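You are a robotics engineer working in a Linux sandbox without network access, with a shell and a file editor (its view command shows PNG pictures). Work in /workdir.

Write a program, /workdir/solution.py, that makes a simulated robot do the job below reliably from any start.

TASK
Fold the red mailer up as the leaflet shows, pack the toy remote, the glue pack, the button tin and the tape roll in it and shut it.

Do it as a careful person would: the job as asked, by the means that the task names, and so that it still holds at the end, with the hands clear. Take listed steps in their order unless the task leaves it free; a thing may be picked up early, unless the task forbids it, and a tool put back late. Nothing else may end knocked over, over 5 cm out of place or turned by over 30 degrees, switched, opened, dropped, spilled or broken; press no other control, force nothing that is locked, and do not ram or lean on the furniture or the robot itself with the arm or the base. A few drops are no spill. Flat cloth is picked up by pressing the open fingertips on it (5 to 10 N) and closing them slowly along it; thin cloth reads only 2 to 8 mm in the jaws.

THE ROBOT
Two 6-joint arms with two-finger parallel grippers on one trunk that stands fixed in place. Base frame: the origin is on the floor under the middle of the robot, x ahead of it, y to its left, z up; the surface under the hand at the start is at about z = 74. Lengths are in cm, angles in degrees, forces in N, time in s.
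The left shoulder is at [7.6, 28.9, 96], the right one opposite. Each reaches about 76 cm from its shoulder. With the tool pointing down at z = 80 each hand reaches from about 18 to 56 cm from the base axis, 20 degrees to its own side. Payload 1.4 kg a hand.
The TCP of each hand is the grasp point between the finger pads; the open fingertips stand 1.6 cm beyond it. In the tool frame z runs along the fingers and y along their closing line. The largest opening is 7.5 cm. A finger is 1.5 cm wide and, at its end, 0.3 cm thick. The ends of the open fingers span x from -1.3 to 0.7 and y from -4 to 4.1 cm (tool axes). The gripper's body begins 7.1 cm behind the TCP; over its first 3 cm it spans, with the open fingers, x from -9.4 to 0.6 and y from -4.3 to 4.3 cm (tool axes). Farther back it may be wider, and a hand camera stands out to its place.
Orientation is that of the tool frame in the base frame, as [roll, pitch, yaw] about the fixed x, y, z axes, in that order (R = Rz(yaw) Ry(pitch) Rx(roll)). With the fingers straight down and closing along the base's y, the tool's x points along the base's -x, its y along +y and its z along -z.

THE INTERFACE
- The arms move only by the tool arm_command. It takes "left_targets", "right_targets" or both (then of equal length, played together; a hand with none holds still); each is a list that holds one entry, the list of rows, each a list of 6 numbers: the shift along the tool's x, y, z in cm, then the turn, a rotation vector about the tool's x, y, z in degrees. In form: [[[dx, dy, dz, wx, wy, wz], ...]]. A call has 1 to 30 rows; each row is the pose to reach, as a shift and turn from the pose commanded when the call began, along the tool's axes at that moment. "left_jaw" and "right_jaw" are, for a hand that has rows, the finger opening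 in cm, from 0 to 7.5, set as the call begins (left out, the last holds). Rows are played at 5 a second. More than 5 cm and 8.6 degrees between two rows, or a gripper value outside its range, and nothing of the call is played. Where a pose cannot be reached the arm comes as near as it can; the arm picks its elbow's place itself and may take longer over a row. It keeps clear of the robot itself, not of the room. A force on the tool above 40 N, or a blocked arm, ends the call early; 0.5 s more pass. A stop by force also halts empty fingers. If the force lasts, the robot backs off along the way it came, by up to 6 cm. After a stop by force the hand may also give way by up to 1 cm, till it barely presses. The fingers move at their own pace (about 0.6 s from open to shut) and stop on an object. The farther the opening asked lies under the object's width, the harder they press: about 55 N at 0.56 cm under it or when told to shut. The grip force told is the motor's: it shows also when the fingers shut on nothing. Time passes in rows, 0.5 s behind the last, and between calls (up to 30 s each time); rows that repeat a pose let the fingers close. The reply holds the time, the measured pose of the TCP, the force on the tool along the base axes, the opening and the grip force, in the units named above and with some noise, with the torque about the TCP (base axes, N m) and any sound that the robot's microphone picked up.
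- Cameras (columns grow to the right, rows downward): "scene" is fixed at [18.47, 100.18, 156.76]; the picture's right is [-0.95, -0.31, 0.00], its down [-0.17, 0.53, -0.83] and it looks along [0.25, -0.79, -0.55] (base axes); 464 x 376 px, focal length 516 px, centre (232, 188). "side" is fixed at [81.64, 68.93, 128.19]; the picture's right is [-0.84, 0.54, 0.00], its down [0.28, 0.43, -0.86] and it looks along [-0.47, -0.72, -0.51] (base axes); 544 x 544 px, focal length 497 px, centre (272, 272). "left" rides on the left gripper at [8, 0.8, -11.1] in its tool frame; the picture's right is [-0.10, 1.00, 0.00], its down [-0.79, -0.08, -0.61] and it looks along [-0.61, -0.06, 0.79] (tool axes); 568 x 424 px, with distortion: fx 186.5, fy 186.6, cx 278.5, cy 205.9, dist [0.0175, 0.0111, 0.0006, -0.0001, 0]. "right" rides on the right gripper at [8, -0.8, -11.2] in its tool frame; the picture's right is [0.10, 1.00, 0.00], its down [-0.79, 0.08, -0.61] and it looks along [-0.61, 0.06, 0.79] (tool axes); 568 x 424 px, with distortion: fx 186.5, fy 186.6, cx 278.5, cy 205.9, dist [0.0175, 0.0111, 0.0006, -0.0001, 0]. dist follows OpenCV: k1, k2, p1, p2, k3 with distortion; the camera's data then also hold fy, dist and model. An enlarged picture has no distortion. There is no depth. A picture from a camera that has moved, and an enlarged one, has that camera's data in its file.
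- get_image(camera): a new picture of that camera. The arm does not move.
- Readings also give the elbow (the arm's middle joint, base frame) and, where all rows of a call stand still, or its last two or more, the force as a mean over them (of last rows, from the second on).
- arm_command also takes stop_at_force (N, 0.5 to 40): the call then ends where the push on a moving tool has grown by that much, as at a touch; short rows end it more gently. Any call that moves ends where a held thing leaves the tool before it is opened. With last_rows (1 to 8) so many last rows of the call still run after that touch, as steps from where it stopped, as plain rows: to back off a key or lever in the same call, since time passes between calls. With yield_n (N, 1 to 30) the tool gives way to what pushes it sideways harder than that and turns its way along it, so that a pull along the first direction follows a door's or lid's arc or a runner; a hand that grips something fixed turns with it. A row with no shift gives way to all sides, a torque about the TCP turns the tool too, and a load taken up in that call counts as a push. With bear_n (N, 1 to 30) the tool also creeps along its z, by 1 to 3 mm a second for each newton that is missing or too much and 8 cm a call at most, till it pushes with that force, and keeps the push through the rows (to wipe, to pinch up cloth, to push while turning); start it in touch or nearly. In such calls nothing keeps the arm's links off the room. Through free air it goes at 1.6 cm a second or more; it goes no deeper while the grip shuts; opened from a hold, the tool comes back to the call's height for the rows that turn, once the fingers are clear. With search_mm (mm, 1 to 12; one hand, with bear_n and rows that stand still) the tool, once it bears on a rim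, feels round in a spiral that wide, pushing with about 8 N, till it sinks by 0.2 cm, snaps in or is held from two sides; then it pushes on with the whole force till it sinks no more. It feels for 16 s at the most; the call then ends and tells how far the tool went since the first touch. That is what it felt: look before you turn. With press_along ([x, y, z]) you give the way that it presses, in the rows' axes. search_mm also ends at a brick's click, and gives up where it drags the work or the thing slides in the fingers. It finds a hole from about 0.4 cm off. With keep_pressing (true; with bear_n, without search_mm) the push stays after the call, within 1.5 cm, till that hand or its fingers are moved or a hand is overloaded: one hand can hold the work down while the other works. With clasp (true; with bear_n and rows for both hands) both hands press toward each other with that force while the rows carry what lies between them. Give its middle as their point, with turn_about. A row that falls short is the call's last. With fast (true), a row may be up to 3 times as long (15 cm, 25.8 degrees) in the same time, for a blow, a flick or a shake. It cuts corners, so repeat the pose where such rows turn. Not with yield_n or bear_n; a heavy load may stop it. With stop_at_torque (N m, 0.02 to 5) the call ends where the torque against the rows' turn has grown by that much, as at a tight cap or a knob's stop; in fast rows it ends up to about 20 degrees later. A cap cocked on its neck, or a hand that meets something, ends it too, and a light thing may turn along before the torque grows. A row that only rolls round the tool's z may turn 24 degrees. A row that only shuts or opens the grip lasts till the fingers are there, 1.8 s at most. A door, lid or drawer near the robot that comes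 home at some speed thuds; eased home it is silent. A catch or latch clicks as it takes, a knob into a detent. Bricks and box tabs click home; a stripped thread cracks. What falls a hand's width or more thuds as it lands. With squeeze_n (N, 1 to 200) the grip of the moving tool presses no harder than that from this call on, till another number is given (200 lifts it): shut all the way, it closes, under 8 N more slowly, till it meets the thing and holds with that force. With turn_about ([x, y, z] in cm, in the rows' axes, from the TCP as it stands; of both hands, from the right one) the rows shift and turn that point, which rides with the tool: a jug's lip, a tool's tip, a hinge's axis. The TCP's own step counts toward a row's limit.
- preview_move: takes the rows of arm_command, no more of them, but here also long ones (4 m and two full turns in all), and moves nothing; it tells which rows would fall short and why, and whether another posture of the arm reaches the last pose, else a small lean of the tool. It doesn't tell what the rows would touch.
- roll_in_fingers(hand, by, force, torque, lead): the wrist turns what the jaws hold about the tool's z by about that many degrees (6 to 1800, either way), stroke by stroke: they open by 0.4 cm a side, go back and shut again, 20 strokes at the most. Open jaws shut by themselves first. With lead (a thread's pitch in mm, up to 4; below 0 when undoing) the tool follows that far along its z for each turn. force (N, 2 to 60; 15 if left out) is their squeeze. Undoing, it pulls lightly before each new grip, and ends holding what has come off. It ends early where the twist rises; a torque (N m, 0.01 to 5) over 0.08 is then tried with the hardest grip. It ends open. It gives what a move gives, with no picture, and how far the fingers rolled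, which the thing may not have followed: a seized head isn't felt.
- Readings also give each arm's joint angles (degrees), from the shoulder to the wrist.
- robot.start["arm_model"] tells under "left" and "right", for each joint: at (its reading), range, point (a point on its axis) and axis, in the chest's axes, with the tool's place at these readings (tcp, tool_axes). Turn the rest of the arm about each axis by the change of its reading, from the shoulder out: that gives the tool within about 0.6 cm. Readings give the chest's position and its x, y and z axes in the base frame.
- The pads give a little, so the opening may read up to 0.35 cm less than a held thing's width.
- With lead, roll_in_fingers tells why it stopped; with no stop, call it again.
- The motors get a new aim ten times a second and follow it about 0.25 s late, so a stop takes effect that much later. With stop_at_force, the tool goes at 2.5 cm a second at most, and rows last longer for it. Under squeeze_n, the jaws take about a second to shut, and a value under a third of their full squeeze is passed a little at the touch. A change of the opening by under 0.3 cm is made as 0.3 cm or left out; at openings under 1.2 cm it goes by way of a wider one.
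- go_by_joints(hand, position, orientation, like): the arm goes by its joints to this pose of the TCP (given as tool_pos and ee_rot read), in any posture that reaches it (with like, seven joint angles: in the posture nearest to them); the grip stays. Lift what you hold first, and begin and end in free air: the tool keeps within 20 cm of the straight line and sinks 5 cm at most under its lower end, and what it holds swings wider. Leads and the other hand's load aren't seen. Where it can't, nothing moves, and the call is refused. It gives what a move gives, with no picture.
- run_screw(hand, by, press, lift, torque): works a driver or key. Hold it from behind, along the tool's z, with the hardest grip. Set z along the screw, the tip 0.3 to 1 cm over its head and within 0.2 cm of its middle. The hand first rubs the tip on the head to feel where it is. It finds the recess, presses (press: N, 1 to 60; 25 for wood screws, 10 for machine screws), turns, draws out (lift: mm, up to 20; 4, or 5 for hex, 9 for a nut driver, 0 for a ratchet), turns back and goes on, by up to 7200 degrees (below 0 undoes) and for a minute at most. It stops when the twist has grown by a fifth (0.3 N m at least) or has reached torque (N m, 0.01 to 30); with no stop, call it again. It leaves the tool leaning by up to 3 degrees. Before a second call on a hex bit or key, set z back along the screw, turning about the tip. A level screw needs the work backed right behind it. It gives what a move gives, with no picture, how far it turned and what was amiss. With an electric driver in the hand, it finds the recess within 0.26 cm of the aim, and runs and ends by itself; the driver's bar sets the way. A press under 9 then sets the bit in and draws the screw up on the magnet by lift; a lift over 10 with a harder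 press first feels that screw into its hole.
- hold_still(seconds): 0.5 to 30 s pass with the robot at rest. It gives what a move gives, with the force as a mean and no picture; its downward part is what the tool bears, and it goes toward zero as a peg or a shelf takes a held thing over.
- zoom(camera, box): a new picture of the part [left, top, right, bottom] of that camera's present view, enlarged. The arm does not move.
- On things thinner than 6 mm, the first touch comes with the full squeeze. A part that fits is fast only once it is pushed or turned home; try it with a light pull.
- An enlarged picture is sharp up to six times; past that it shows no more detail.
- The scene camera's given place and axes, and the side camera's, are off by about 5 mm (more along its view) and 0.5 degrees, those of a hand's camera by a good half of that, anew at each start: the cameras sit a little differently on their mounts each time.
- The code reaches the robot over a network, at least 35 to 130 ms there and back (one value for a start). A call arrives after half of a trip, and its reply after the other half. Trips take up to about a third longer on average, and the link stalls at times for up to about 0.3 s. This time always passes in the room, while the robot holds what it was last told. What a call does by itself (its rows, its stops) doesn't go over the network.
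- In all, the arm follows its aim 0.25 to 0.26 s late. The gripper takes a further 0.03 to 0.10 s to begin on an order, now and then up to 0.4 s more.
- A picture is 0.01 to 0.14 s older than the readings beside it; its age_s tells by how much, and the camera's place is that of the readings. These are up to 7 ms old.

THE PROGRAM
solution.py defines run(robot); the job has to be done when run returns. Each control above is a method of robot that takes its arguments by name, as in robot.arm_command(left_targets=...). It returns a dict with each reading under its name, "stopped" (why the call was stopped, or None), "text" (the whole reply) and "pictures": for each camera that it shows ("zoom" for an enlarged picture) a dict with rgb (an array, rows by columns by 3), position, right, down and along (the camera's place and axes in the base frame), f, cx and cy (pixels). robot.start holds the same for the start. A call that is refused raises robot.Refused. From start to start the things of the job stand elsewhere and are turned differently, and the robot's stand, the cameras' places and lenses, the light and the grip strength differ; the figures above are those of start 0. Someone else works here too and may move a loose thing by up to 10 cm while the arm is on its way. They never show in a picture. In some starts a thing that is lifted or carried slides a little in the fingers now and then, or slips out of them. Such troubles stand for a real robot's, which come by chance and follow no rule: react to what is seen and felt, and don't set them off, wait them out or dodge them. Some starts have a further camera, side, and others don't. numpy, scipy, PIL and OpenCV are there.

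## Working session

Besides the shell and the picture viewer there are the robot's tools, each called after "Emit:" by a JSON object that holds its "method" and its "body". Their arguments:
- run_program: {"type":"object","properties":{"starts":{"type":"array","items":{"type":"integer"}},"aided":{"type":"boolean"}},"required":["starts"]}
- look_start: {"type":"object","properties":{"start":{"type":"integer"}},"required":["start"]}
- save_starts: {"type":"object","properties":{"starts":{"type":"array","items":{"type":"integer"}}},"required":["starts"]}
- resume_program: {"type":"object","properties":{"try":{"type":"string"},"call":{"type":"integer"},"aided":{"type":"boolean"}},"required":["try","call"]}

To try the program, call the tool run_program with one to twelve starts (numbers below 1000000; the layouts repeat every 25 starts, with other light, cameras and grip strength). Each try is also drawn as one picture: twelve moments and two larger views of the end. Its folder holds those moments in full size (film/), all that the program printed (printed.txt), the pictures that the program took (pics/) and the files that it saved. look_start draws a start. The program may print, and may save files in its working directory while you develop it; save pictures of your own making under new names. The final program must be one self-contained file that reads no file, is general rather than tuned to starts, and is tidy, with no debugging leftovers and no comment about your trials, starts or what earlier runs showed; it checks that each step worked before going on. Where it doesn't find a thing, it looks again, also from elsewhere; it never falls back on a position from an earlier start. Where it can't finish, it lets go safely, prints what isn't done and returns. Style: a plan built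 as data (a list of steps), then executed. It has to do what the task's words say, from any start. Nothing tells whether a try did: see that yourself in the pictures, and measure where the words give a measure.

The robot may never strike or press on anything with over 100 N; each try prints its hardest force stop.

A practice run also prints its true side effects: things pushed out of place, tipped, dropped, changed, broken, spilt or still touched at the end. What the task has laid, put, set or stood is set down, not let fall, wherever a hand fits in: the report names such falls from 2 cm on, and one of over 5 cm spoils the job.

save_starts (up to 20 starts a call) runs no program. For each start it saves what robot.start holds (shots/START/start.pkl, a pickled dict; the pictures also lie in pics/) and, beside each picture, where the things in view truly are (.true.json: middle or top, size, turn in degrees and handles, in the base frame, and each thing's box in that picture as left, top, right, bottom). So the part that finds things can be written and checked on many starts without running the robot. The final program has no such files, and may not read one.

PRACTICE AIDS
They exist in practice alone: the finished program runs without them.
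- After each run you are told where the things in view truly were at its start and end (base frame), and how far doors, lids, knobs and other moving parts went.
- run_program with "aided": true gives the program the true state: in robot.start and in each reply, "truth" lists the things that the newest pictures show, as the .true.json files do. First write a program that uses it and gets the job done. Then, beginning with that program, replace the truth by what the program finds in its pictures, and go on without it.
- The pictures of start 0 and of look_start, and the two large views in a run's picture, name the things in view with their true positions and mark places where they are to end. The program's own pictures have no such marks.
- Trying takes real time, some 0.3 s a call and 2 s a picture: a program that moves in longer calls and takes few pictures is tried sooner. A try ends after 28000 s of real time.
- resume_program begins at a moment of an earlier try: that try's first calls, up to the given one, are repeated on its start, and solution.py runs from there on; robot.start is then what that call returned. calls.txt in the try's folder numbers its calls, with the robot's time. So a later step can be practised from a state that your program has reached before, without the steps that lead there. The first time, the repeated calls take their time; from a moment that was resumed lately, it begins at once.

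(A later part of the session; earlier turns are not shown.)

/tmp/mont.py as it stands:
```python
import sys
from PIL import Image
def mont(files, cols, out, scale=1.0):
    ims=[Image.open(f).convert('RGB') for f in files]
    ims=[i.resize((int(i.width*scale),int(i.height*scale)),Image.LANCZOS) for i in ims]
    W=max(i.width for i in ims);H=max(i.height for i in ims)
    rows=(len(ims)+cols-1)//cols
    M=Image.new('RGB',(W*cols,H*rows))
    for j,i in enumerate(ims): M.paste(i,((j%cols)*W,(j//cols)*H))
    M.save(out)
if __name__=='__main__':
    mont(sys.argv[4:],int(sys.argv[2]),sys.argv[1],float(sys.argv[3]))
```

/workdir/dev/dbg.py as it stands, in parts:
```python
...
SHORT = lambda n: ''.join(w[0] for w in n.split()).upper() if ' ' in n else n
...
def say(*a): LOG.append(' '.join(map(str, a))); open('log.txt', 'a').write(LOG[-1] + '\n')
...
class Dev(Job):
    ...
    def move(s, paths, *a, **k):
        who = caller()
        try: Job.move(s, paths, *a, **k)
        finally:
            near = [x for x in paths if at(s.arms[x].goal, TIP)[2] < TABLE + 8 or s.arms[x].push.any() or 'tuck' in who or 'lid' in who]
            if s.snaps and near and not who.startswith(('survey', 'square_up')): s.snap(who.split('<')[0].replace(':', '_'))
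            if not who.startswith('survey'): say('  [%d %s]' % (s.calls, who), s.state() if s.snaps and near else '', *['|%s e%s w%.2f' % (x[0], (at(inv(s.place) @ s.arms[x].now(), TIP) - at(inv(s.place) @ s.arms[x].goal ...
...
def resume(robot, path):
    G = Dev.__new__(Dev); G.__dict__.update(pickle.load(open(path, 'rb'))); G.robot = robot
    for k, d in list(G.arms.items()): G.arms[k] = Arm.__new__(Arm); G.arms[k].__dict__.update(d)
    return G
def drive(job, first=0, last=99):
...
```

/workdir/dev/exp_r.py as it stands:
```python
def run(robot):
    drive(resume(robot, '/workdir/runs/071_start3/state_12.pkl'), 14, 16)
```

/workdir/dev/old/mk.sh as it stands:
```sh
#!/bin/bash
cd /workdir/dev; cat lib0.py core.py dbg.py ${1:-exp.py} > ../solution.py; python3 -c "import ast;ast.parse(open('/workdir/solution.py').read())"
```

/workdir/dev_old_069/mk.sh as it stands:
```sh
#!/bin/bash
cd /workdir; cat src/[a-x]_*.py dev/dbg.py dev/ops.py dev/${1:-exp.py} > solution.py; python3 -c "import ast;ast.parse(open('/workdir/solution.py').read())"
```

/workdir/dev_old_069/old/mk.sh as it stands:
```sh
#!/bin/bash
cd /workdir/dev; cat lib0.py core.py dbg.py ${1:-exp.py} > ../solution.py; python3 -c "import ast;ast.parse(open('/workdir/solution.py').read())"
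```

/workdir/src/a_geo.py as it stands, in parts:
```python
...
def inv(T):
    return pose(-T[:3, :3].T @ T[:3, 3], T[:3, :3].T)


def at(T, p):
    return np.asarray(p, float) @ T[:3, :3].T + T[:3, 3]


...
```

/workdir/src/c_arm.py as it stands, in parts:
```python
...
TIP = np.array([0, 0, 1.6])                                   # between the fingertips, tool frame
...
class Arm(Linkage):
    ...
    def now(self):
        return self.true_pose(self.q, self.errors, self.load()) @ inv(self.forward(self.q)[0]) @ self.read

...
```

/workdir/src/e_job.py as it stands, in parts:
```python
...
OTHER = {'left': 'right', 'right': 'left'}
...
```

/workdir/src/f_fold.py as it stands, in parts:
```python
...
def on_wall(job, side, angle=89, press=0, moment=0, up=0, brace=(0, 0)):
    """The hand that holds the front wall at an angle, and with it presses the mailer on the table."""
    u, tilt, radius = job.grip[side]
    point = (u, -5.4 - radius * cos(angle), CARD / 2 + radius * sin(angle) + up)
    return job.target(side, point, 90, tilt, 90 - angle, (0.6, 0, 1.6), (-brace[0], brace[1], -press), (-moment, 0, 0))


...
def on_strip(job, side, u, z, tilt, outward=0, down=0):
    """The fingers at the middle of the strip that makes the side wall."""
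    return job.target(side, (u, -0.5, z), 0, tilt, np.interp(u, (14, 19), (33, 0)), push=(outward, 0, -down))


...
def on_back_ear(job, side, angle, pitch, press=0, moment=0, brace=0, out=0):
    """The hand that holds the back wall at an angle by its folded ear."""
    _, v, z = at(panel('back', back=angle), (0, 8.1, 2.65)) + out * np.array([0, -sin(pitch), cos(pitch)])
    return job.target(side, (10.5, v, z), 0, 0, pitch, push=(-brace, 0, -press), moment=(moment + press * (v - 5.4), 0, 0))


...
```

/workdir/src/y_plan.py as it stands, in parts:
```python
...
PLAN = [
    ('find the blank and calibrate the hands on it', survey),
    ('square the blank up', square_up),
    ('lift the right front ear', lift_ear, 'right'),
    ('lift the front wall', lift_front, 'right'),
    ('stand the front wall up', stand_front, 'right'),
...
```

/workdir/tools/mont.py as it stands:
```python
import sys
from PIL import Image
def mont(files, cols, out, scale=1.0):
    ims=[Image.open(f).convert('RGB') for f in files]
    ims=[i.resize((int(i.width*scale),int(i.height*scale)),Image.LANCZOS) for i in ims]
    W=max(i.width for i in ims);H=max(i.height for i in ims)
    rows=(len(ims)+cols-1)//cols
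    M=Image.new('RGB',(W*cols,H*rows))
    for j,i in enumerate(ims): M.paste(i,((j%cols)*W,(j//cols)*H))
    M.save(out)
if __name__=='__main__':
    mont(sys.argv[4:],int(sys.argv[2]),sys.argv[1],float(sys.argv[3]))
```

```bash
cd /workdir; cat src/h_pack.py src/i_shut.py src/y_plan.py dev/dbg.py dev/exp.py dev/mk.sh dev/rs.sh dev/lg.sh
```

```text
# ---------------------------------------------------------------- packing

# name: (size, place in the tray)
GOODS = {'toy remote': ((14, 4, 1.8), (0, 2.55)), 'glue pack': ((5.8, 2.6, 2), (0, -1.9)),
         'tape roll': ((4.1, 4.1, 1.9), (5.95, -1.95)), 'button tin': ((3.9, 3.9, 2), (6, -1.95))}


def grip_pose(point, bearing, lean, roll=0):
    """The fingertips at a point, leaning from the vertical toward a bearing."""
    ahead = np.array([cos(bearing), sin(bearing), 0])
    R = rot(ahead, roll) @ aim(ahead * sin(lean) - Z * cos(lean), -ahead)
    return pose(point - R @ TIP, R)


def body_room(T):
    """How far the hand's camera and wrist stay from the robot's trunk."""
    points = at(T, [(10, 1.9, -13.4), (10, -1.9, -13.4), (10, 1.9, -10.6), (10, -1.9, -10.6), (-4.4, 0, -19.7)])
    return min(np.maximum(points[:, 0] - 16.8, points[:, 2] - 86.3).min(), (np.hypot(points[:, 0] - 6, abs(points[:, 1]) - 30) - 5.5).min())


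def choose_grip(arm, size, point, yaw):
    outward, options = math.degrees(math.atan2(point[1] + 30 * arm.sign, point[0] - 6)), []
    if size[0] == size[1]:
        ways = [(outward + turn, False) for turn in range(-60, 61, 15)]
    else:
        ways = [(yaw + turn, turn % 180 == 0) for turn in range(0, 360, 180 if size[0] > 7 else 90)]
    for bearing, across in ways:
        for lean in range(0 if size[0] > 7 else 21, 50, 3):
            for roll in (0, -7, 7, -14, 14):
                T = grip_pose(point, bearing, lean, roll)
                if all(arm.inverse(U)[1] > 5 and body_room(U) > 1 for U in (T, T @ pose([0, 0, -5]), pose([0, 0, 3]) @ T)):
                    options.append((lean + 3 * abs(roll) + abs(wrap(bearing - outward)) / 10 + 8 * across, bearing, lean, roll, across))
    need(options, 'it is out of reach')
    return min(options)[1:]


def pack(job, name):
    size, (u, v) = GOODS[name]
    foot, yaw = job.find(name)
    side = 'left' if foot[1] > 0 else 'right'
    arm, point = job.arms[side], foot + 0.75 * Z
    bearing, lean, roll, across = choose_grip(arm, size, point, yaw)
    long, wide = size[:2] if across else size[1::-1]
    T = grip_pose(point, bearing, lean, roll)
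    job.move({side: [pose([0, 0, 5]) @ T @ pose([0, 0, -5]), T @ pose([0, 0, -5])]}, {side: 7.5}, hold=1)
    foot, yaw = job.find(name, side)
    point = foot + 0.75 * Z
    bearing, lean, roll, across = choose_grip(arm, size, point, yaw)
    T = grip_pose(point, bearing, lean, roll)
    job.move({side: T @ pose([0, 0, -5])}, {side: min(7.5, wide + 2.5)})
    job.move({side: T}, step=1.2, hold=1)
    job.move({side: T}, {side: 0}, hold=5, squeeze_n=10)
    held = arm.width
    need(held > wide - 0.7, 'the hand missed it')
    level = grip_pose(point, 0, lean)[:3, :3].T
    sole = TIP + level @ (0, 0, -0.75)
    corners = sole + np.array([(i * long / 2, j * wide / 2, 0) for i in (-1, 1) for j in (-1, 1)]) @ level.T * (0.8 if size[0] == size[1] else 1)
    way = (90, lean, 22 if size[0] > 7 else 0) if across else (0, -8 if u else 0, 21)

    def carried(v, z, u=u):
        P = job.target(side, (u, v, z), *way, tip=sole * (1, arm.sign, 1))[0]
        return pose([0, 0, TABLE + z - at(P, corners)[:, 2].min()]) @ P

    vs = (-0.5, 0.4, 1.6) if across else (-3.8, -2.5, -2.4)
    job.move({side: [pose([0, 0, 3]) @ T, pose([0, 0, 8]) @ T, carried(-6, 9, 26), carried(-5, 9, u + 5), carried(vs[0], 8.5)]})
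    need(arm.width > held - 0.5, 'it slipped out')
    job.find(name, side)
    job.move({side: [carried(vs[1], 6.3), carried(vs[2], 2.5), carried(v, 0.7), carried(v, 0.3), (carried(v, 0.3), np.r_[-1.5 * Z, 0, 0, 0])]}, step=1, hold=1)
    job.move({side: carried(v, 0.3)}, {side: max(held, wide) + 0.7}, hold=3, squeeze_n=200)
    job.move({side: [carried((v + vs[2]) / 2, 2.5), carried(vs[1], 6.3), carried(vs[0], 8.5)]}, step=1.5)
    job.move({side: [carried(-5, 9, u + 5), carried(-6, 9, 24), job.parked(side)]})
    job.locate()

# ---------------------------------------------------------------- shutting

def offset(job, side, target, shift):
    """A target's pose, shifted along the mailer's axes."""
    return pose(job.place[:3, :3] @ np.multiply(shift, (job.arms[side].sign, 1, 1))) @ target[0]


def fold_wing(job, side):
    """Turns the lid's wing in with the shut fingers, far enough that it springs back to just inside the side wall."""
    wing = side + ' wing'

    def behind(angle, share=1):
        force = share * min(1 + angle / 60, 3.3)
        T, marks = panel('wing', back=90, lid=5 * force * cos(angle), wing=angle), (0, 20, 45, 70, 90, 130, 170)
        return job.target(side, at(T, (13.05, 15.3, -0.45)), 0, np.interp(angle, marks, (35, 35, 35, 35, 30, 15, 5)),
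                          np.interp(angle, marks, (0, 5, 22, 39, 52, 58, 62)), push=force * T[:3, 2])

    hold_wall(job, OTHER[side], 14, 8)
    job.locate(wing)
    start = behind(-22, 0)
    job.move({side: [offset(job, side, start, (5, -8, 3)), offset(job, side, start, (4, 0, 2)), start]}, {side: 0})
    job.move({side: [behind(angle) for angle in (*range(0, 151, 15), 160, 172)]}, step=0.8, turn=5, hold=1)
    job.wait(6)
    job.move({side: [behind(150, 0.7), behind(125, 0.4), behind(100, 0), behind(80, 0), job.target(side, (16, -2, 12), 0, 30, 35)]}, step=1.2)
    job.park(side)
    job.angles[wing] = 100
    job.locate(wing)
    need(job.angles[wing] > 90, 'the wing springs back too far')


def crease_tuck(job, side):
    """Pinches the tuck flap and bends it as far as the wings allow."""
    helper = OTHER[side]

    def held(tuck, lid, tuck_moment=0, lid_moment=0, out=0):
        force = (tuck_moment - lid_moment) / 10.47
        point = at(panel('tuck', back=90, lid=lid, tuck=tuck), (2.5 + out * sin(30), 24.27 + out * cos(30), CARD / 2))
        return job.target(side, point, 90, 30, lid + tuck, push=force * np.array([0, cos(lid), sin(lid)]),
                          moment=(tuck_moment + 2.6 * force * cos(tuck)) * X)

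    def moment(angle):
        return math.copysign(min(0.36 * abs(angle), 9 + 0.085 * abs(angle)), angle)

    hold_wall(job, helper, 14, 8)
    job.locate('lid', 'tuck')
    tuck, lid = job.angles['tuck'], job.angles['lid']
    job.move({side: [offset(job, side, held(tuck, lid, out=6), (4, -8, 0)), held(tuck, lid, out=6)]}, {side: 4.5})
    job.move({side: held(tuck, lid)}, step=1.5)
    pinch(job, side, held(tuck, lid), 'tuck flap')
    stages = ((10, 0), (25, 0), (40, -3), (55, -8), (70, -14), (85, -20), (100, -29), (112, -37), (122, -45))
    job.move({side: [held(tuck, lid, moment(tuck), moment(lid)) for tuck, lid in stages],
              helper: on_wall(job, helper, 89, 14, 8, brace=(0, -1.5))}, turn=6, hold=2)
    job.wait(6)
    job.move({side: [held(100, -35, 9, -5), held(75, -15, 0, 3), held(72, 3, 0, 8), held(73, -6)], helper: on_wall(job, helper, 89, 10, 8)})
    job.move({side: [held(73, -6)] * 2 + [held(73, -6, out=6), job.target(side, (14, 0, 22), 90, 30, 20), job.parked(side)]}, {side: 4})
    release_wall(job)
    job.angles.update(front=90, lid=-8, tuck=66)
    job.locate('lid', 'tuck')
    need(job.angles['tuck'] > 40, 'the tuck flap springs back too far')


def cage_tuck(job, side):
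    """Bends the tuck flap down with one fingertip until flap and lid stand as a wedge between the open fingers, and pinches that."""
    lid, tuck = job.angles['lid'], job.angles['tuck']
    share = np.interp(lid, (-10, 45), (0, 1))
    lids = lid + (1 - share) * np.array([0, 4, 13, 23, 31]) + share * np.array([0, 3, 4, 3, 2])
    pitches = (1 - share) * np.array([22, 18, 12, 8, 5]) + share * 31

    def finger(lid, tuck, pitch, radius=3.3, beyond=0, down=0, opening=5.3):
        point = at(panel('tuck', back=90, lid=lid, tuck=tuck), (1.5, 21.67 + radius, 0)) + beyond * np.array([0, sin(pitch), -cos(pitch)])
        return job.target(side, point, 90, 24, pitch, (0.6, opening / 2, 1.6), (0, 0, -down))

    start = finger(lid, tuck, pitches[0])
    job.move({side: [offset(job, side, start, shift) for shift in ((14, -3, 4), (0, 0, 4), (0, 0, 1.2))]}, {side: 5.3}, squeeze_n=200)
    job.move({side: [start, finger(lids[1], 86, pitches[1], down=1.5), finger(lids[2], 98, pitches[2], down=2.5),
                     finger(lids[3], 102, pitches[3], 4.5, down=2), finger(lids[4], 108, pitches[4], 5.08, 0.8, 2)]}, step=0.7)
    job.move({side: finger(lids[4] + 1, 112, pitches[4] - 2, 5.08, 0.6, 1.5, 5)}, {side: 0}, hold=3, squeeze_n=12)
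    need(2.4 < job.arms[side].width < 5.2, 'the lid slipped out of the pinch')


def shut_lid(job, side):
    """Swings the pinched lid down until its flap is inside the front wall; the other hand takes over and presses it home."""
    helper, arm, end = OTHER[side], job.arms[side], 71

    def on_lid(lid, force=0, over=0, u=6):
        return job.target(helper, at(panel('lid', back=90, lid=lid), (u, 18.7, -0.25)) + over * Z, 0, 38, 5, push=(0, 0, -force))

    job.move({helper: [job.target(helper, (18, -2, 18), 0, 30, 5), job.target(helper, (10, -1, 14), 0, 38, 5)]}, {helper: 0})
    cage_tuck(job, side)
    grasp = inv(job.place) @ arm.now()
    _, v, z = at(grasp, (0, -arm.sign * arm.width / 2, 1.6))
    start = math.degrees(math.atan2(5.4 - v, z - 5.95))

    def swung(lid, press=0, out=0):
        T = job.place @ about(np.array([0, 5.4, 5.95]), X, lid - start) @ grasp @ pose([0, 0, -out])
        return T, np.r_[press * (job.place[:3, :3] @ (0, 0.7 * sin(lid), -1)), 0, 0, 0]

    first, second = np.linspace(start, end, 4)[1:3]
    job.move({side: [swung(lid, 2) for lid in (first, second, end)],
              helper: [on_lid(first, over=3, u=9), on_lid(second, over=2, u=7), on_lid(end - 1)]}, step=2.5, turn=7.5)
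    job.move({side: [swung(end + 1, out=out) for out in (0.3, 1, 2.5, 6)], helper: [on_lid(end + more, 4) for more in (3, 6, 10, 14)]},
             {side: arm.width + 0.5}, step=0.8, squeeze_n=200)
    job.move({helper: [on_lid(90, 5), on_lid(90, 10)], side: job.target(side, (8, -8, 14), 90, 30, 30)}, step=1.5, hold=2)
    job.wait(6)
    job.move({helper: [on_lid(90), on_lid(90, over=5), job.parked(helper)], side: job.parked(side)})
    job.wait(3)
    job.angles.update(lid=89, tuck=91)
    job.locate('lid', 'tuck')
    need(job.angles['lid'] > 84, 'the lid springs open')

# ---------------------------------------------------------------- the plan

PLAN = [
    ('find the blank and calibrate the hands on it', survey),
    ('square the blank up', square_up),
    ('lift the right front ear', lift_ear, 'right'),
    ('lift the front wall', lift_front, 'right'),
    ('stand the front wall up', stand_front, 'right'),
    ('fold the left front ear in', fold_front_ear, 'left'),
    ('fold the left back ear in', fold_back_ear, 'left'),
    ('loosen the left side', loosen_strip, 'left'),
    ('put the blank straight', recentre),
    ('fold the right front ear in', fold_front_ear, 'right'),
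    ('fold the right back ear in', fold_back_ear, 'right'),
    ('loosen the right side', loosen_strip, 'right'),
    ('put the blank straight', recentre),
    ('raise the back wall', raise_back, 'right'),
    ('roll the right side wall in', close_side, 'right'),
    ('let go of the back wall', leave_back, 'right'),
    ('roll the left side wall in', close_side, 'left'),
    ('let go of the tray', finish_tray),
    ('pack the toy remote', pack, 'toy remote'),
    ('pack the glue pack', pack, 'glue pack'),
    ('pack the tape roll', pack, 'tape roll'),
    ('pack the button tin', pack, 'button tin'),
    ('fold the left wing in', fold_wing, 'left'),
    ('fold the right wing in', fold_wing, 'right'),
    ('crease the tuck flap', crease_tuck, 'right'),
    ('shut the lid', shut_lid, 'right'),
]

import pickle, os, sys, time, traceback
from PIL import Image
np.set_printoptions(precision=2, suppress=True, linewidth=200)
TNAME = {'front wall': 'front', 'back wall': 'back', 'lid': 'lid', 'tuck flap': 'tuck'}
for _s in SIDES:
    for _a, _b in (('front ear', 'front ear'), ('back ear', 'back ear'), ('outer wall', 'outer'), ('wall top', 'top'), ('inner wall', 'inner'), ('lid wing', 'wing')): TNAME[_s + ' ' + _a] = _s + ' ' + _b
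SHORT = lambda n: ''.join(w[0] for w in n.split()).upper() if ' ' in n else n
LOG = []
def say(*a): LOG.append(' '.join(map(str, a))); open('log.txt', 'a').write(LOG[-1] + '\n')
def caller():
    f = sys._getframe(2); out = []
    while f and f.f_code.co_name not in ('drive', 'run'):
        if f.f_code.co_name not in ('move', 'play', 'call', 'park', 'pinch', 'locate'): out.append('%s:%d' % (f.f_code.co_name, f.f_lineno - f.f_code.co_firstlineno))
        f = f.f_back
    return '<'.join(out)
class Dev(Job):
    snaps = True
    def __init__(s, robot):
        Job.__init__(s, robot); s.calls = 0; s.ang = {}; s.things = {}; s.trueM = None; s.gauge = np.eye(4); s.lags = []; s.pics = []; s.t = 0
        s.fixed = {k: {a: b for a, b in c.items() if a != 'rgb'} for k, c in robot.start['pictures'].items() if k in ('scene', 'side')}; s.absorb(robot.start)
    def absorb(s, r):
        t = r.get('truth') or []
        for x in t:
            old = s.things.get(x['name'])
            if old and x['name'] in GOODS and np.linalg.norm(np.subtract(old['centre'], x['centre'])) > 1.5 and min(a.width for a in s.arms.values()) < 9: say('   moved', x['name'], old['centre'], '->', x['centre'], x['yaw'], x['tilt'])
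            s.things[x['name']] = x
            if x['name'] == 'red mailer': s.trueM = pose([*x['centre'][:2], TABLE], rot(Z, x['yaw'])); s.lift = (x['centre'][2] - 74.15, x['tilt'])
        s.ang.update({TNAME[x['name'][11:]]: x['now'] for x in t if 'now' in x})
    def call(s, name, **kw):
        r = Job.call(s, name, **kw); s.calls += 1; s.absorb(r); s.t = r.get('t', s.t)
        if 'left_tool_pos' in r:
            for line in r['text'].split('\n'):
                key = line.split(':')[0]
                if not (key.startswith(('left_', 'right_', 'chest')) or key == 't' or 'joints allow' in key or not key): say('  !! call', s.calls, caller(), line[:170])
            s.lags.append({k: dict(call=s.calls, told=a.inverse(a.told)[0], read=a.inverse(a.read)[0], head=a.heading.copy(), push=a.push, plan=a.planned) for k, a in s.arms.items()})
        return r
    def row(s, arm, goal, push):
        T = Job.row(s, arm, goal, push)
        if arm.margin < 0: say('  IK', caller(), arm.side, 'margin %.0f' % arm.margin, arm.planned.round(0))
        return T
    def state(s):
        if s.trueM is None: return ''
        D = inv(s.place) @ s.gauge @ s.trueM
        return ' '.join('%s=%.0f' % (SHORT(k), s.ang[k]) for k in PANELS if abs(s.ang.get(k, 0)) >= 1.5 and (k in s.loose or abs(s.ang[k] - s.angles.get(k, 0)) > 2.5)) + ' d(%.1f %.1f %.0f)' % (D[0, 3], D[1, 3], heading(D)) + (' up%.1f/%d' % s.lift if s.lift[0] > 0.25 or s.lift[1] > 1 else '')
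    def snap(s, name, p=(0, 0, 4), size=44):
        cam = 'side' if 'side' in s.fixed else 'scene'; c = s.fixed[cam]; q = at(inv(camera_pose(c)) @ s.place, p); u, v = c['cx'] + c['f'] * q[0] / q[2], c['cy'] + c['f'] * q[1] / q[2]; h = size * c['f'] / q[2] / 2
        W, H = 2 * c['cx'], 2 * c['cy']
        r = s.call('zoom', camera=cam, box=[int(max(0, u - h)), int(max(0, v - h * H / W)), int(min(W, u + h)), int(min(H, v + h * H / W))])
        Image.fromarray(r['pictures']['zoom']['rgb']).save('s%03d_%s.jpg' % (s.calls, name), quality=88)
    def move(s, paths, *a, **k):
        who = caller()
        try: Job.move(s, paths, *a, **k)
        finally:
            near = [x for x in paths if at(s.arms[x].goal, TIP)[2] < TABLE + 8 or s.arms[x].push.any() or 'tuck' in who or 'lid' in who]
            if s.snaps and near and not who.startswith(('survey', 'square_up')): s.snap(who.split('<')[0].replace(':', '_'))
            if not who.startswith('survey'): say('  [%d %s]' % (s.calls, who), s.state() if s.snaps and near else '', *['|%s e%s w%.2f' % (x[0], (at(inv(s.place) @ s.arms[x].now(), TIP) - at(inv(s.place) @ s.arms[x].goal, TIP)).round(1).tolist(), s.arms[x].width) for x in paths])
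    def locate(s, *unknown):
        before = (s.place, dict(s.angles), sorted(s.loose | set(unknown)), unknown); s.seen = []
        try: return Job.locate(s, *unknown)
        finally:
            pickle.dump(dict(views=s.seen, before=before, after=(s.place, dict(s.angles)), true=(s.gauge @ s.trueM if s.trueM is not None else None, dict(s.ang)), things=s.things, gauge=s.gauge, arms={k: (a.now(), a.width, a.q) for k, a in s.arms.items()}), open('v%03d.pkl' % s.calls, 'wb'))
            say('  <%d locate %s t=%.0f> (%.1f %.1f %.0f) ag %.2f' % (s.calls, caller(), s.t, *s.place[:2, 3], heading(s.place), AG[-1] if AG else 0), s.state(), '| err', *['%s%+.0f' % (SHORT(k), s.angles.get(k, 0) - s.ang.get(k, 0)) for k in before[2] if abs(s.angles.get(k, 0) - s.ang.get(k, 0)) > 1.5])
    def keep(s, tag, name):
        pickle.dump(dict(views=s.seen, name=name, things=s.things, gauge=s.gauge, place=s.place, angles=s.angles, arms={k: (a.now(), a.width, a.q) for k, a in s.arms.items()}), open('%s%03d.pkl' % (tag, s.calls), 'wb'))
    def find(s, name, side=None):
        s.seen = []
        if side: s.view(side); s.keep('h', name)
        elif name in ('toy remote', 'button tin'):
            for point, lean in (((40, 30, TABLE + 18), 10), ((44, 44, TABLE + 18), 32)):
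                s.move({k: grip_pose(np.multiply(point, (1, -a.sign, 1)), 0, lean) for k, a in s.arms.items()}, dict.fromkeys(SIDES, 0), hold=1)
                for k in SIDES: s.view(k)
            s.view('scene'); s.keep('g', name); s.park(*SIDES)
        x = s.things[name]; return at(s.gauge, np.array(x['centre']) - Z * GOODS[name][0][2] / 2), x['yaw'] + heading(s.gauge)
    def mark(s, name):
        s.wait(0.5); d = {k: v for k, v in s.__dict__.items() if k not in ('robot', 'seen')}; pickle.dump({**d, "arms": {k: a.__dict__ for k, a in s.arms.items()}}, open("state_%s.pkl" % name, "wb"))
AG = []; _fit_mailer = fit_mailer; _calibrate = calibrate; _View = View; CUR = []
def fit_mailer(*a, **k): r = _fit_mailer(*a, **k); AG.append(r[2]); return r
class View(_View):
    def __init__(v, camera, picture, place):
        _View.__init__(v, camera, picture, place)
        if CUR and hasattr(CUR[0], 'seen') and picture is not CUR[0].scene_picture: CUR[0].seen.append((camera, picture, place))
def calibrate(job, sightings):
    t = time.time(); r = _calibrate(job, sightings)
    if len(sightings) > 4:
        if job.trueM is not None:
            a = np.subtract(*(job.things['red mailer %s inner wall' % k]['centre'] for k in SIDES[::-1])) if all('red mailer %s inner wall' % k in job.things for k in SIDES) else job.trueM[:3, 0]
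            job.gauge = job.place @ inv(on_table(*job.trueM[:2, 3], math.degrees(math.atan2(a[1], a[0]))))
        say('  cal', len(sightings), 'misfit med %.1f max %.1f' % (np.median(r), max(r)), 'gauge', at(job.gauge, (40, 0, 74)) - (40, 0, 74), '%.1f' % heading(job.gauge), 't %.1f' % (time.time() - t))
        pickle.dump(dict(sightings=sightings, views=job.seen, place=job.place, things=job.things, gauge=job.gauge, errors={k: a.errors for k, a in job.arms.items()}, start=job.robot.start), open('cal.pkl', 'wb'))
    return r
def resume(robot, path):
    G = Dev.__new__(Dev); G.__dict__.update(pickle.load(open(path, 'rb'))); G.robot = robot
    for k, d in list(G.arms.items()): G.arms[k] = Arm.__new__(Arm); G.arms[k].__dict__.update(d)
    return G
def drive(job, first=0, last=99):
    if not hasattr(job, 'home'): job.home = best_place(job)
    CUR[:] = [job]; job.seen = []
    try:
        for n, (what, step, *args) in list(enumerate(PLAN))[first:last + 1]:
            if n > first: job.mark('%02d' % n)
            say('== %d %s call %d t %.0f' % (n, what, job.calls, job.t)); step(job, *args)
        job.mark('%02d' % (n + 1)); say('== end call', job.calls); print('done', n, 't %.0f' % job.t)
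    except Exception as e:
        say(traceback.format_exc(limit=-2)); print('step', n, what, 'call', job.calls, repr(e)); job.snap('failed')
    pickle.dump(job.lags, open('lags.pkl', 'wb'))
def run(robot):
    drive(Dev(robot))
#!/bin/bash
cd /workdir; cat src/[a-y]_*.py dev/dbg.py dev/${1:-exp.py} > solution.py; python3 -c "import ast;ast.parse(open('/workdir/solution.py').read())"
#!/bin/bash
# rs.sh run start saved-step [first [last]] : build a resume program, print the call to resume from
cd /workdir; printf "def run(robot):\n    drive(resume(robot, '/workdir/runs/$1_start$2/state_%02d.pkl'), ${4:-$3}, ${5:-99})\n" $3 > dev/exp_r.py; bash dev/mk.sh exp_r.py; grep "^== $3 " runs/$1_start$2/log.txt
#!/bin/bash
# lg.sh run start [from-step [to-step]] : compact log
f=/workdir/runs/$1_start$2/log.txt
awk -v a=${3:-0} -v b=${4:-99} '/^== [0-9]/{n=$2} n>=a && n<=b' $f | sed 's/<[a-z_]*:[0-9]*//g; s/, / /g; s/-0\.0\b/0/g; s/\b0\.0\b/0/g; s/\b0\././g' | cut -c1-${W:-170}
```

```bash
cd /workdir; ls runs | tail -12; bash dev/lg.sh 074 3 14 16; echo; bash dev/lg.sh 073 3 14 16 | head -40
```

```text
068_start9
069_start9
070_start0
070_start3
070_start9
071_start0
071_start3
071_start7
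071_start8
072_start3
073_start3
074_start3
== 14 roll the right side wall in call 314 t 384
  [316 close_side:24] front=80 back=87 LBE=90 LO=8 LT=4 RBE=90 d(0 0 -0) |r e[.1 -.1 0] w0.00 |l e[.4 .2 .4] w0.20
  [318 close_side:25] front=80 back=87 LBE=91 LO=8 LT=4 RO=86 RT=13 RI=4 d(-.1 -.1 -0) |r e[-.5 .1 .2] w0.00 |l e[.3 .2 .4] w0.20
  [320 close_side:27] front=80 back=87 LBE=92 LO=8 LT=4 RFE=90 RBE=90 RO=90 RT=23 RI=9 d(-.2 -.3 -1) |r e[.3 -.2 0] w3.99
  [322 close_side:28] front=80 back=87 LBE=92 LO=8 LT=4 RO=86 RT=56 RI=74 d(-.2 -.3 -1) |r e[-.3 .2 .2] w4.03
  [324 close_side:30] front=80 back=87 LBE=92 LO=8 LT=4 RFE=89 RO=89 RT=56 RI=107 d(-.2 -.3 -1) |r e[.5 -.4 -.4] w4.03
  [326 tabs_catch:3] front=80 back=87 LBE=90 LO=8 LT=4 RFE=90 RBE=90 RO=90 RT=55 RI=123 d(-.2 -.1 -0) |r e[-.3 -.1 .1] w1.22 |l e[.2 .2 .3] w0.26
  [328 tabs_catch:3] front=80 back=87 LBE=90 LO=8 LT=4 RFE=90 RBE=90 RO=90 RT=58 RI=122 d(-.1 -.1 -0) |r e[-.1 -.1 .1] w0.86 |l e[.2 .1 .4] w0.23
  [330 tabs_catch:6] front=80 back=87 LBE=90 LO=8 LT=4 RFE=90 RO=90 RT=51 RI=117 d(-.1 -.1 -0) |r e[-.1 -.1 .1] w2.97
  [332 tabs_catch:7] front=80 back=87 LBE=90 LO=8 LT=4 RFE=90 RBE=90 RO=90 RT=54 RI=121 d(-.1 0 -0) |r e[-.3 0 .1] w1.25
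  [334 tabs_catch:9] front=80 back=87 LBE=90 LO=8 LT=4 RFE=90 RO=90 RT=50 RI=116 d(-.1 0 -0) |r e[-.2 0 .1] w2.97
  [335 close_side:36]  |r e[.1 0 0] w2.97
  [336 close_side:37]  |r e[0 -.1 .1] w0.00
  [338 close_side:38] front=80 back=87 LO=8 LT=4 RFE=89 RO=50 RT=34 RI=84 d(0 .1 2) |r e[-.3 .5 .7] w0.00
  [339 close_side:39]  |r e[0 0 0] w0.00
  [340 close_side:40]  |r e[0 0 0] w0.00
Traceback (most recent call last):
  File "solution.py" line 1111 in close_side
    need(job.clicks > clicks 'the tabs of the side wall did not click home')
    ~~~~^^^^^^^^^^^^^^^^^^^^^^^^^^^^^^^^^^^^^^^^^^^^^^^^^^^^^^^^^^^^^^^^^^^^^
  File "solution.py" line 173 in need
    raise Failed(complaint)
<run_path>.Failed: the tabs of the side wall did not click home
```

```bash
cd /workdir; bash dev/rs.sh 071 3 12 14 25; tail -3 solution.py
```

```text
== 12 roll the right side wall in call 314 t 384
    pickle.dump(job.lags, open('lags.pkl', 'wb'))
def run(robot):
    drive(resume(robot, '/workdir/runs/071_start3/state_12.pkl'), 14, 25)
```

Emit:
{"method": "resume_program", "body": {"try": "071_start3", "call": 314, "aided": true}}

```text
start 3: the program ran to its end; ended at 425 s after 28 calls; force stops 0; side effects: mailer left back ear is still touched; picture: runs/075_start3/film.png
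truly, at the start (base frame, cm): red mailer middle [38.8, -1.6, 74.1], turned -68.0 degrees; toy remote middle [60.8, 41.3, 75.7], turned 68.0 degrees; red mailer inside top [39.1, -1.4, 74.3], turned -68.0 degrees; glue pack middle [45.5, -34.9, 75.8], turned -104.0 degrees; button tin middle [34.5, -33.7, 75.8], turned -96.0 degrees; tape roll middle [55.5, 29.4, 75.7], turned 156.0 degrees; red mailer right front ear middle [36.1, -16.6, 74.1], turned to -0.0 degrees (shut 90.0, open 0.0); red mailer front wall middle [31.1, -4.7, 74.1], turned to -0.0 degrees (shut 90.0, open 0.0); red mailer right outer wall middle [44.0, -14.3, 74.1], turned to -0.0 degrees (shut 90.0, open 0.0); red mailer right wall top middle [45.2, -17.3, 74.1], turned to 0.0 degrees (shut 90.0, open 0.0); red mailer right inner wall middle [46.4, -20.2, 74.1], turned to 0.0 degrees (shut 90.0, open 0.0); red mailer left front ear middle [26.3, 7.2, 74.1], turned to -0.0 degrees (shut 90.0, open 0.0); red mailer right back ear middle [51.2, -10.4, 74.1], turned to 0.0 degrees (shut 90.0, open 0.0); red mailer back wall middle [46.5, 1.6, 74.1], turned to -0.0 degrees (shut 90.0, open 0.0); red mailer left outer wall middle [33.6, 11.2, 74.1], turned to -0.0 degrees (shut 90.0, open 0.0); goods board middle [39.5, -34.2, 74.4], turned -96.0 degrees
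truly, at the end (base frame, cm): red mailer middle [39.2, -1.2, 74.2], turned -83.0 degrees; toy remote middle [60.8, 41.3, 75.7], turned 68.0 degrees; red mailer inside top [39.6, -1.2, 74.3], turned -83.0 degrees; glue pack middle [45.5, -34.9, 75.8], turned -104.0 degrees; button tin middle [34.5, -33.7, 75.8], turned -96.0 degrees; tape roll middle [55.5, 29.4, 75.7], turned 156.0 degrees; red mailer left back ear middle [40.9, 9.6, 77.0], turned to 89.4 degrees (shut 90.0, open 0.0); red mailer left outer wall middle [37.5, 12.4, 74.6], turned to 8.3 degrees (shut 90.0, open 0.0); red mailer left front ear middle [34.3, 8.9, 77.3], turned to 85.8 degrees (shut 90.0, open 0.0); red mailer left wall top middle [37.1, 15.6, 75.1], turned to 3.5 degrees (shut 90.0, open 0.0); red mailer left lid wing middle [43.2, 11.2, 85.3], turned to 1.3 degrees (shut 90.0, open 0.0); red mailer left inner wall middle [36.7, 18.6, 75.8], turned to 1.2 degrees (shut 90.0, open 0.0); red mailer back wall middle [44.6, -0.5, 77.1], turned to 89.1 degrees (shut 90.0, open 0.0); red mailer lid middle [44.7, -0.5, 85.2], turned to 0.4 degrees (shut 90.0, open 0.0); red mailer front wall middle [33.3, -2.0, 77.0], turned to 79.6 degrees (shut 90.0, open 0.0); red mailer right wall top middle [41.1, -15.7, 78.9], turned to 45.7 degrees (shut 90.0, open 0.0)
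truly, parts that move: red mailer right front ear turns from 90 (shut) to 0 (open) degrees: -0 at the start, -0 to 91.8 on the way, 86 at the end; red mailer front wall turns from 90 (shut) to 0 (open) degrees: -0 at the start, -0 to 79.6 on the way, 79.6 at the end; red mailer right outer wall turns from 90 (shut) to 0 (open) degrees: -0 at the start, -0 to 90.5 on the way, 49.1 at the end; red mailer right wall top turns from 90 (shut) to 0 (open) degrees: 0 at the start, 0 to 82.4 on the way, 45.7 at the end; red mailer right inner wall turns from 90 (shut) to 0 (open) degrees: 0 at the start, 0 to 110.5 on the way, 61 at the end; red mailer left front ear turns from 90 (shut) to 0 (open) degrees: -0 at the start, -0 to 85.9 on the way, 85.8 at the end; red mailer right back ear turns from 90 (shut) to 0 (open) degrees: 0 at the start, 0 to 90.4 on the way, 87.9 at the end; red mailer back wall turns from 90 (shut) to 0 (open) degrees: -0 at the start, -0 to 89.1 on the way, 89.1 at the end
step 14 roll the right side wall in call 341 Failed('the tabs of the side wall did not click home')
```

```bash
cd /workdir; bash dev/lg.sh 075 3 14 16 | head -24; cd runs/075_start3; python3 ../../tools/mont.py /tmp/m.png 4 0.7 s3[12]*.jpg s33[0-9]*.jpg
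```

```text
== 14 roll the right side wall in call 314 t 384
  [316 close_side:24] front=80 back=87 LBE=90 LO=8 LT=4 RBE=90 RO=8 d(0 0 -0) |r e[.1 0 .1] w0.00 |l e[.4 .2 .4] w0.20
  [318 close_side:25] front=80 back=87 LBE=91 LO=8 LT=4 RBE=90 RO=85 RT=13 RI=4 d(-.1 -.1 -0) |r e[-.5 .1 .2] w0.00 |l e[.3 .2 .4] w0.20
  [320 close_side:27] front=80 back=87 LBE=92 LO=8 LT=4 RFE=90 RBE=90 RO=90 RT=22 RI=9 d(-.2 -.3 -1) |r e[.4 -.1 0] w3.99
  [323 close_side:28] front=80 back=87 LBE=92 LO=8 LT=4 RFE=91 RO=88 RT=82 RI=42 d(-.2 -.3 -1) |r e[-.4 .4 .3] w4.03
  [325 close_side:30] front=80 back=87 LBE=92 LO=8 LT=4 RFE=89 RO=89 RT=81 RI=81 d(-.2 -.3 -1) |r e[.3 -.2 -.3] w4.03
  [327 tabs_catch:3] front=80 back=87 LBE=90 LO=8 LT=4 RFE=90 RO=90 RT=70 RI=108 d(-.2 -.1 -0) |r e[-.3 .1 .1] w1.39 |l e[.2 .1 .3] w0.26
  [329 tabs_catch:3] front=80 back=87 LBE=90 LO=8 LT=4 RFE=90 RO=90 RT=70 RI=110 d(-.2 -.1 -0) |r e[-.2 .1 .1] w0.86 |l e[.2 .1 .3] w0.23
  [331 tabs_catch:6] front=80 back=87 LBE=90 LO=8 LT=4 RFE=89 RO=89 RT=68 RI=101 d(-.2 -.1 -0) |r e[-.3 0 .1] w2.97
  [333 tabs_catch:7] front=80 back=87 LBE=90 LO=8 LT=4 RFE=90 RO=90 RT=70 RI=108 d(-.1 -.1 -0) |r e[-.3 .1 .1] w1.16
  [335 tabs_catch:9] front=80 back=87 LBE=90 LO=8 LT=4 RFE=89 RO=89 RT=68 RI=100 d(-.1 -.1 -0) |r e[-.2 .1 0] w2.97
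  [336 close_side:36]  |r e[.1 .1 .3] w2.97
  [337 close_side:37]  |r e[0 0 0] w0.00
  [339 close_side:38] front=80 back=87 LO=8 LT=4 RO=49 RT=50 RI=68 d(-.1 .1 1) |r e[0 .3 .7] w0.00
  [340 close_side:39]  |r e[0 0 -.1] w0.00
  [341 close_side:40]  |r e[.1 0 -.2] w0.00
Traceback (most recent call last):
  File "solution.py" line 1111 in close_side
    need(job.clicks > clicks 'the tabs of the side wall did not click home')
    ~~~~^^^^^^^^^^^^^^^^^^^^^^^^^^^^^^^^^^^^^^^^^^^^^^^^^^^^^^^^^^^^^^^^^^^^^
  File "solution.py" line 173 in need
    raise Failed(complaint)
<run_path>.Failed: the tabs of the side wall did not click home
```

View /tmp/m.png

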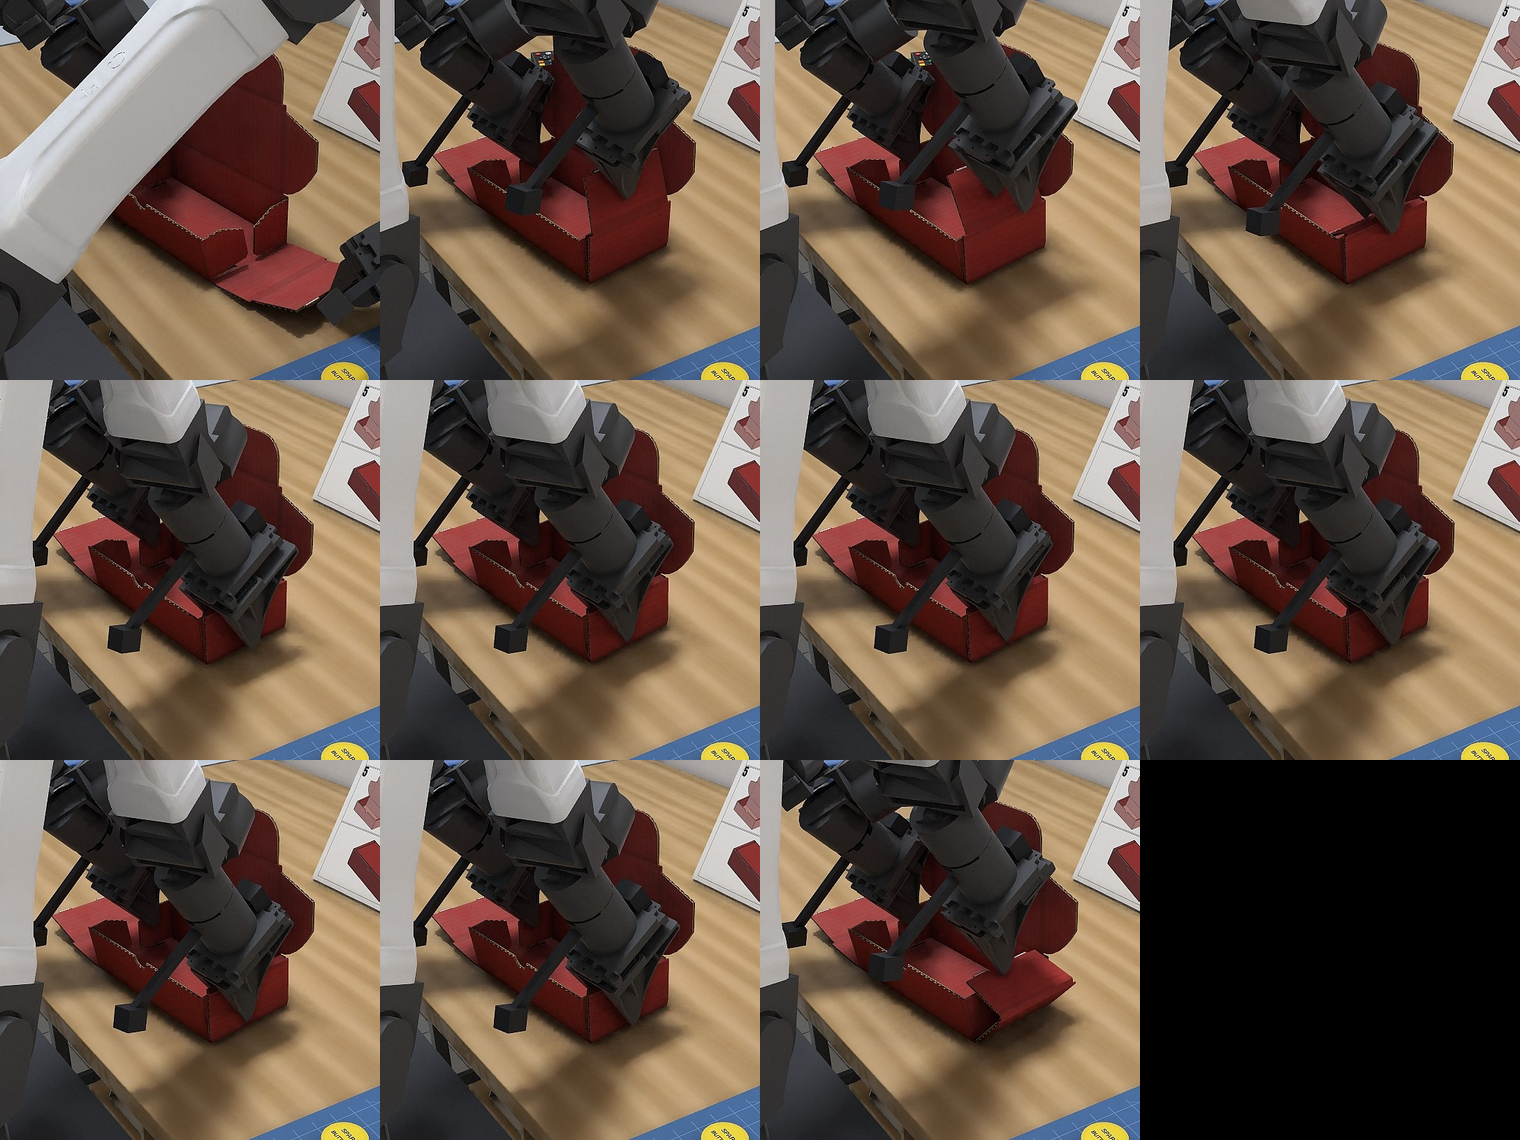

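```bash
cd /workdir; bash dev/lg.sh 071 0 12 12 | head -16; bash dev/lg.sh 071 8 12 12 | head -16; grep -h "RT=\|LT=" runs/06[0-9]_start9/log.txt | grep -i "close\|roll\|seat" | head -30 | cut -c1-170
```

```text
== 12 roll the right side wall in call 301 t 372
  [303 close_side:12] front=84 back=87 LBE=90 LO=8 RO=9 d(-.1 0 0) |r e[.2 0 0] w0.00 |l e[.3 -.1 0] w0.22
  [305 close_side:13] front=84 back=87 LBE=91 LO=8 RFE=89 RO=86 RT=10 RI=4 d(-.2 -.1 -1) |r e[-.2 .1 .1] w0.00 |l e[.4 -.1 0] w0.22
  [307 close_side:15] front=84 back=87 LBE=92 LO=8 RFE=90 RBE=90 RO=90 RT=20 RI=10 d(-.3 -.3 -2) |r e[.5 -.1 0] w3.98
  [309 close_side:16] front=84 back=87 LBE=92 LO=8 RFE=89 RO=90 RT=93 RI=68 d(-.3 -.3 -2) |r e[.2 -.1 -.2] w4.00
  [311 close_side:19] front=84 back=87 LBE=91 LO=8 RFE=89 RO=89 RT=87 RI=77 d(-.2 -.2 -1) |r e[-.8 .1 0] w2.40 |l e[.2 -.1 0] w0.26
  [313 close_side:19] front=84 back=87 LBE=90 LO=8 RFE=90 RO=90 RT=73 RI=108 d(-.2 -.2 -1) |r e[-.1 .2 -.1] w0.88 |l e[.2 -.1 0] w0.24
  [315 close_side:22] front=84 back=87 LBE=90 LO=8 RFE=90 RO=90 RT=75 RI=104 d(-.2 -.2 -1) |r e[.1 -.1 -.2] w2.97
  [316 close_side:23]  |r e[0 .1 .1] w2.97
  [317 close_side:24]  |r e[0 0 0] w0.00
  !! call 318 close_side:25 heard: click click
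  [319 close_side:25] front=84 back=87 LBE=90 LO=8 RFE=90 RO=90 RT=80 RI=99 d(-.2 -.2 -1) |r e[-.2 .1 .3] w0.00
  [320 close_side:26]  |r e[0 0 0] w0.00
  [321 close_side:27]  |r e[.1 .1 0] w0.00
  <324 locate close_side:30 t=402> (38.2 -6.6 -95) ag .83 front=88 back=88 LBE=90 LO=8 d(-.1 -.1 0) | err front+57 RO-2
== 12 roll the right side wall in call 300 t 378
  [302 close_side:12] front=84 back=88 LBE=90 RO=11 d(-.1 0 1) |r e[.2 0 -.1] w0.00 |l e[.3 0 -.1] w0.20
  [304 close_side:13] front=84 back=88 LBE=92 RFE=89 RO=88 RI=4 d(-.2 -.3 -1) |r e[-.5 .1 .2] w0.00 |l e[.3 0 -.1] w0.20
  [306 close_side:15] front=84 back=88 LBE=93 RFE=90 RBE=90 RO=90 RT=16 RI=10 d(-.4 -.4 -2) |r e[.7 -.1 .1] w3.96
  [308 close_side:16] front=84 back=88 LBE=92 RFE=89 RO=90 RT=94 RI=67 d(-.4 -.4 -1) |r e[.1 0 .1] w4.03
  [310 close_side:19] front=84 back=88 LBE=91 RFE=89 RO=89 RT=82 RI=85 d(-.2 -.2 -1) |r e[-.7 .3 .2] w2.15 |l e[.1 -.1 -.1] w0.26
  [312 close_side:19] front=84 back=88 LBE=91 RFE=90 RO=90 RT=73 RI=107 d(-.3 -.2 -0) |r e[-.1 .3 .1] w0.89 |l e[.1 -.1 -.1] w0.23
  [314 close_side:22] front=84 back=88 LBE=91 RFE=90 RO=90 RT=75 RI=104 d(-.3 -.2 -0) |r e[.2 -.2 -.1] w2.97
  [315 close_side:23]  |r e[.1 .1 .2] w2.97
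  [316 close_side:24]  |r e[-.2 0 .1] w0.00
  !! call 317 close_side:25 heard: click click
  [318 close_side:25] front=84 back=88 LBE=91 RFE=90 RO=90 RT=81 RI=98 d(-.3 -.2 -0) |r e[-.3 .2 .4] w0.00
  [319 close_side:26]  |r e[0 0 0] w0.00
  [320 close_side:27]  |r e[-.1 .1 .1] w0.00
  <323 locate close_side:30 t=408> (35.5 -1.9 -88) ag .73 front=88 back=88 LBE=91 RO=90 d(0 .1 0) | err front+67 RO+129 tuck-2grep: runs/06[0-9]_start9/log.txt: No such file or directory
```

```bash
cd /workdir; cat > dev/exp_r.py <<'EOF'
def close_side(job, side):
    helper, arm, clicks = OTHER[side], job.arms[side], job.clicks
    def path(*rows):
        return [on_strip(job, side, *row) for row in rows]
    def holding(brace):
        if job.holder == 'back':
            return on_back_ear(job, helper, 88, 43, 12, 32, brace)
        return on_wall(job, helper, 89, 12, 8, brace=(brace, 0))
    def tell(): say('      ', *['%s=%.1f' % (SHORT(k), job.ang[k]) for k in ('front', 'back', side + ' front ear', side + ' back ear', side + ' outer', side + ' top', side + ' inner')], 'tip', at(inv(job.place) @ arm.now(), TIP))
    job.move({side: path((25, 9, 35), (24.3, 2, 40), (23.4, 0.7, 40), (21.3, 0.7, 40)), helper: holding(0)}, {side: 0}, step=2)
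    job.move({side: path((19.5, 3.8, 40, -0.5, -1), (16.6, 6.5, 35, -1.3, -0.9), (13.6, 7.8, 22, -1.5, -0.5), (11.2, 8.4, 8, -1.5)),
              helper: holding(1)}, step=0.8, turn=5); tell()
    job.move({side: path((11, 8.4, 4, -1.5))}, {side: 3}, hold=2); tell()
    for row in ((10.6, 8, 4, -1.5, 1), (10.3, 7.5, 4, -1.5, 2), (10, 7, 4, -1.5, 3), (9.9, 6.5, 4, -1.5, 4), (9.9, 6.1, 4, -1.5, 6), (9.9, 5.7, 4, -1.5, 8), (9.9, 5.3, 4, -1.5, 8), (9.9, 4.8, 2, -1, 6), (9.9, 4, 0, 0.5, 4), (9.9, 2.2, 0, 1.5, 2.5), (9.9, 1.1, 0, 2, 1.5)):
        job.move({side: path(row)}, step=0.2, hold=3); tell()
    between = path((10.45, 1.1, 0))
    for squeeze in (10, 25, 200):
        job.move({side: between, helper: holding(0)}, {side: 0}, step=0.25, hold=5, squeeze_n=squeeze); tell()
        if arm.width < 1.15:
            break
    job.move({side: between}, {side: 3}, hold=2); tell()
    job.move({side: between}, {side: 0}, hold=8, squeeze_n=2.5); tell()
    job.move({side: between}, {side: 3}, hold=2, squeeze_n=200); tell()
PLAN[14] = ('x', close_side, 'right')
def run(robot):
    drive(resume(robot, '/workdir/runs/071_start3/state_12.pkl'), 14, 14)
EOF
bash dev/mk.sh exp_r.py
```

```text
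(no output)
```

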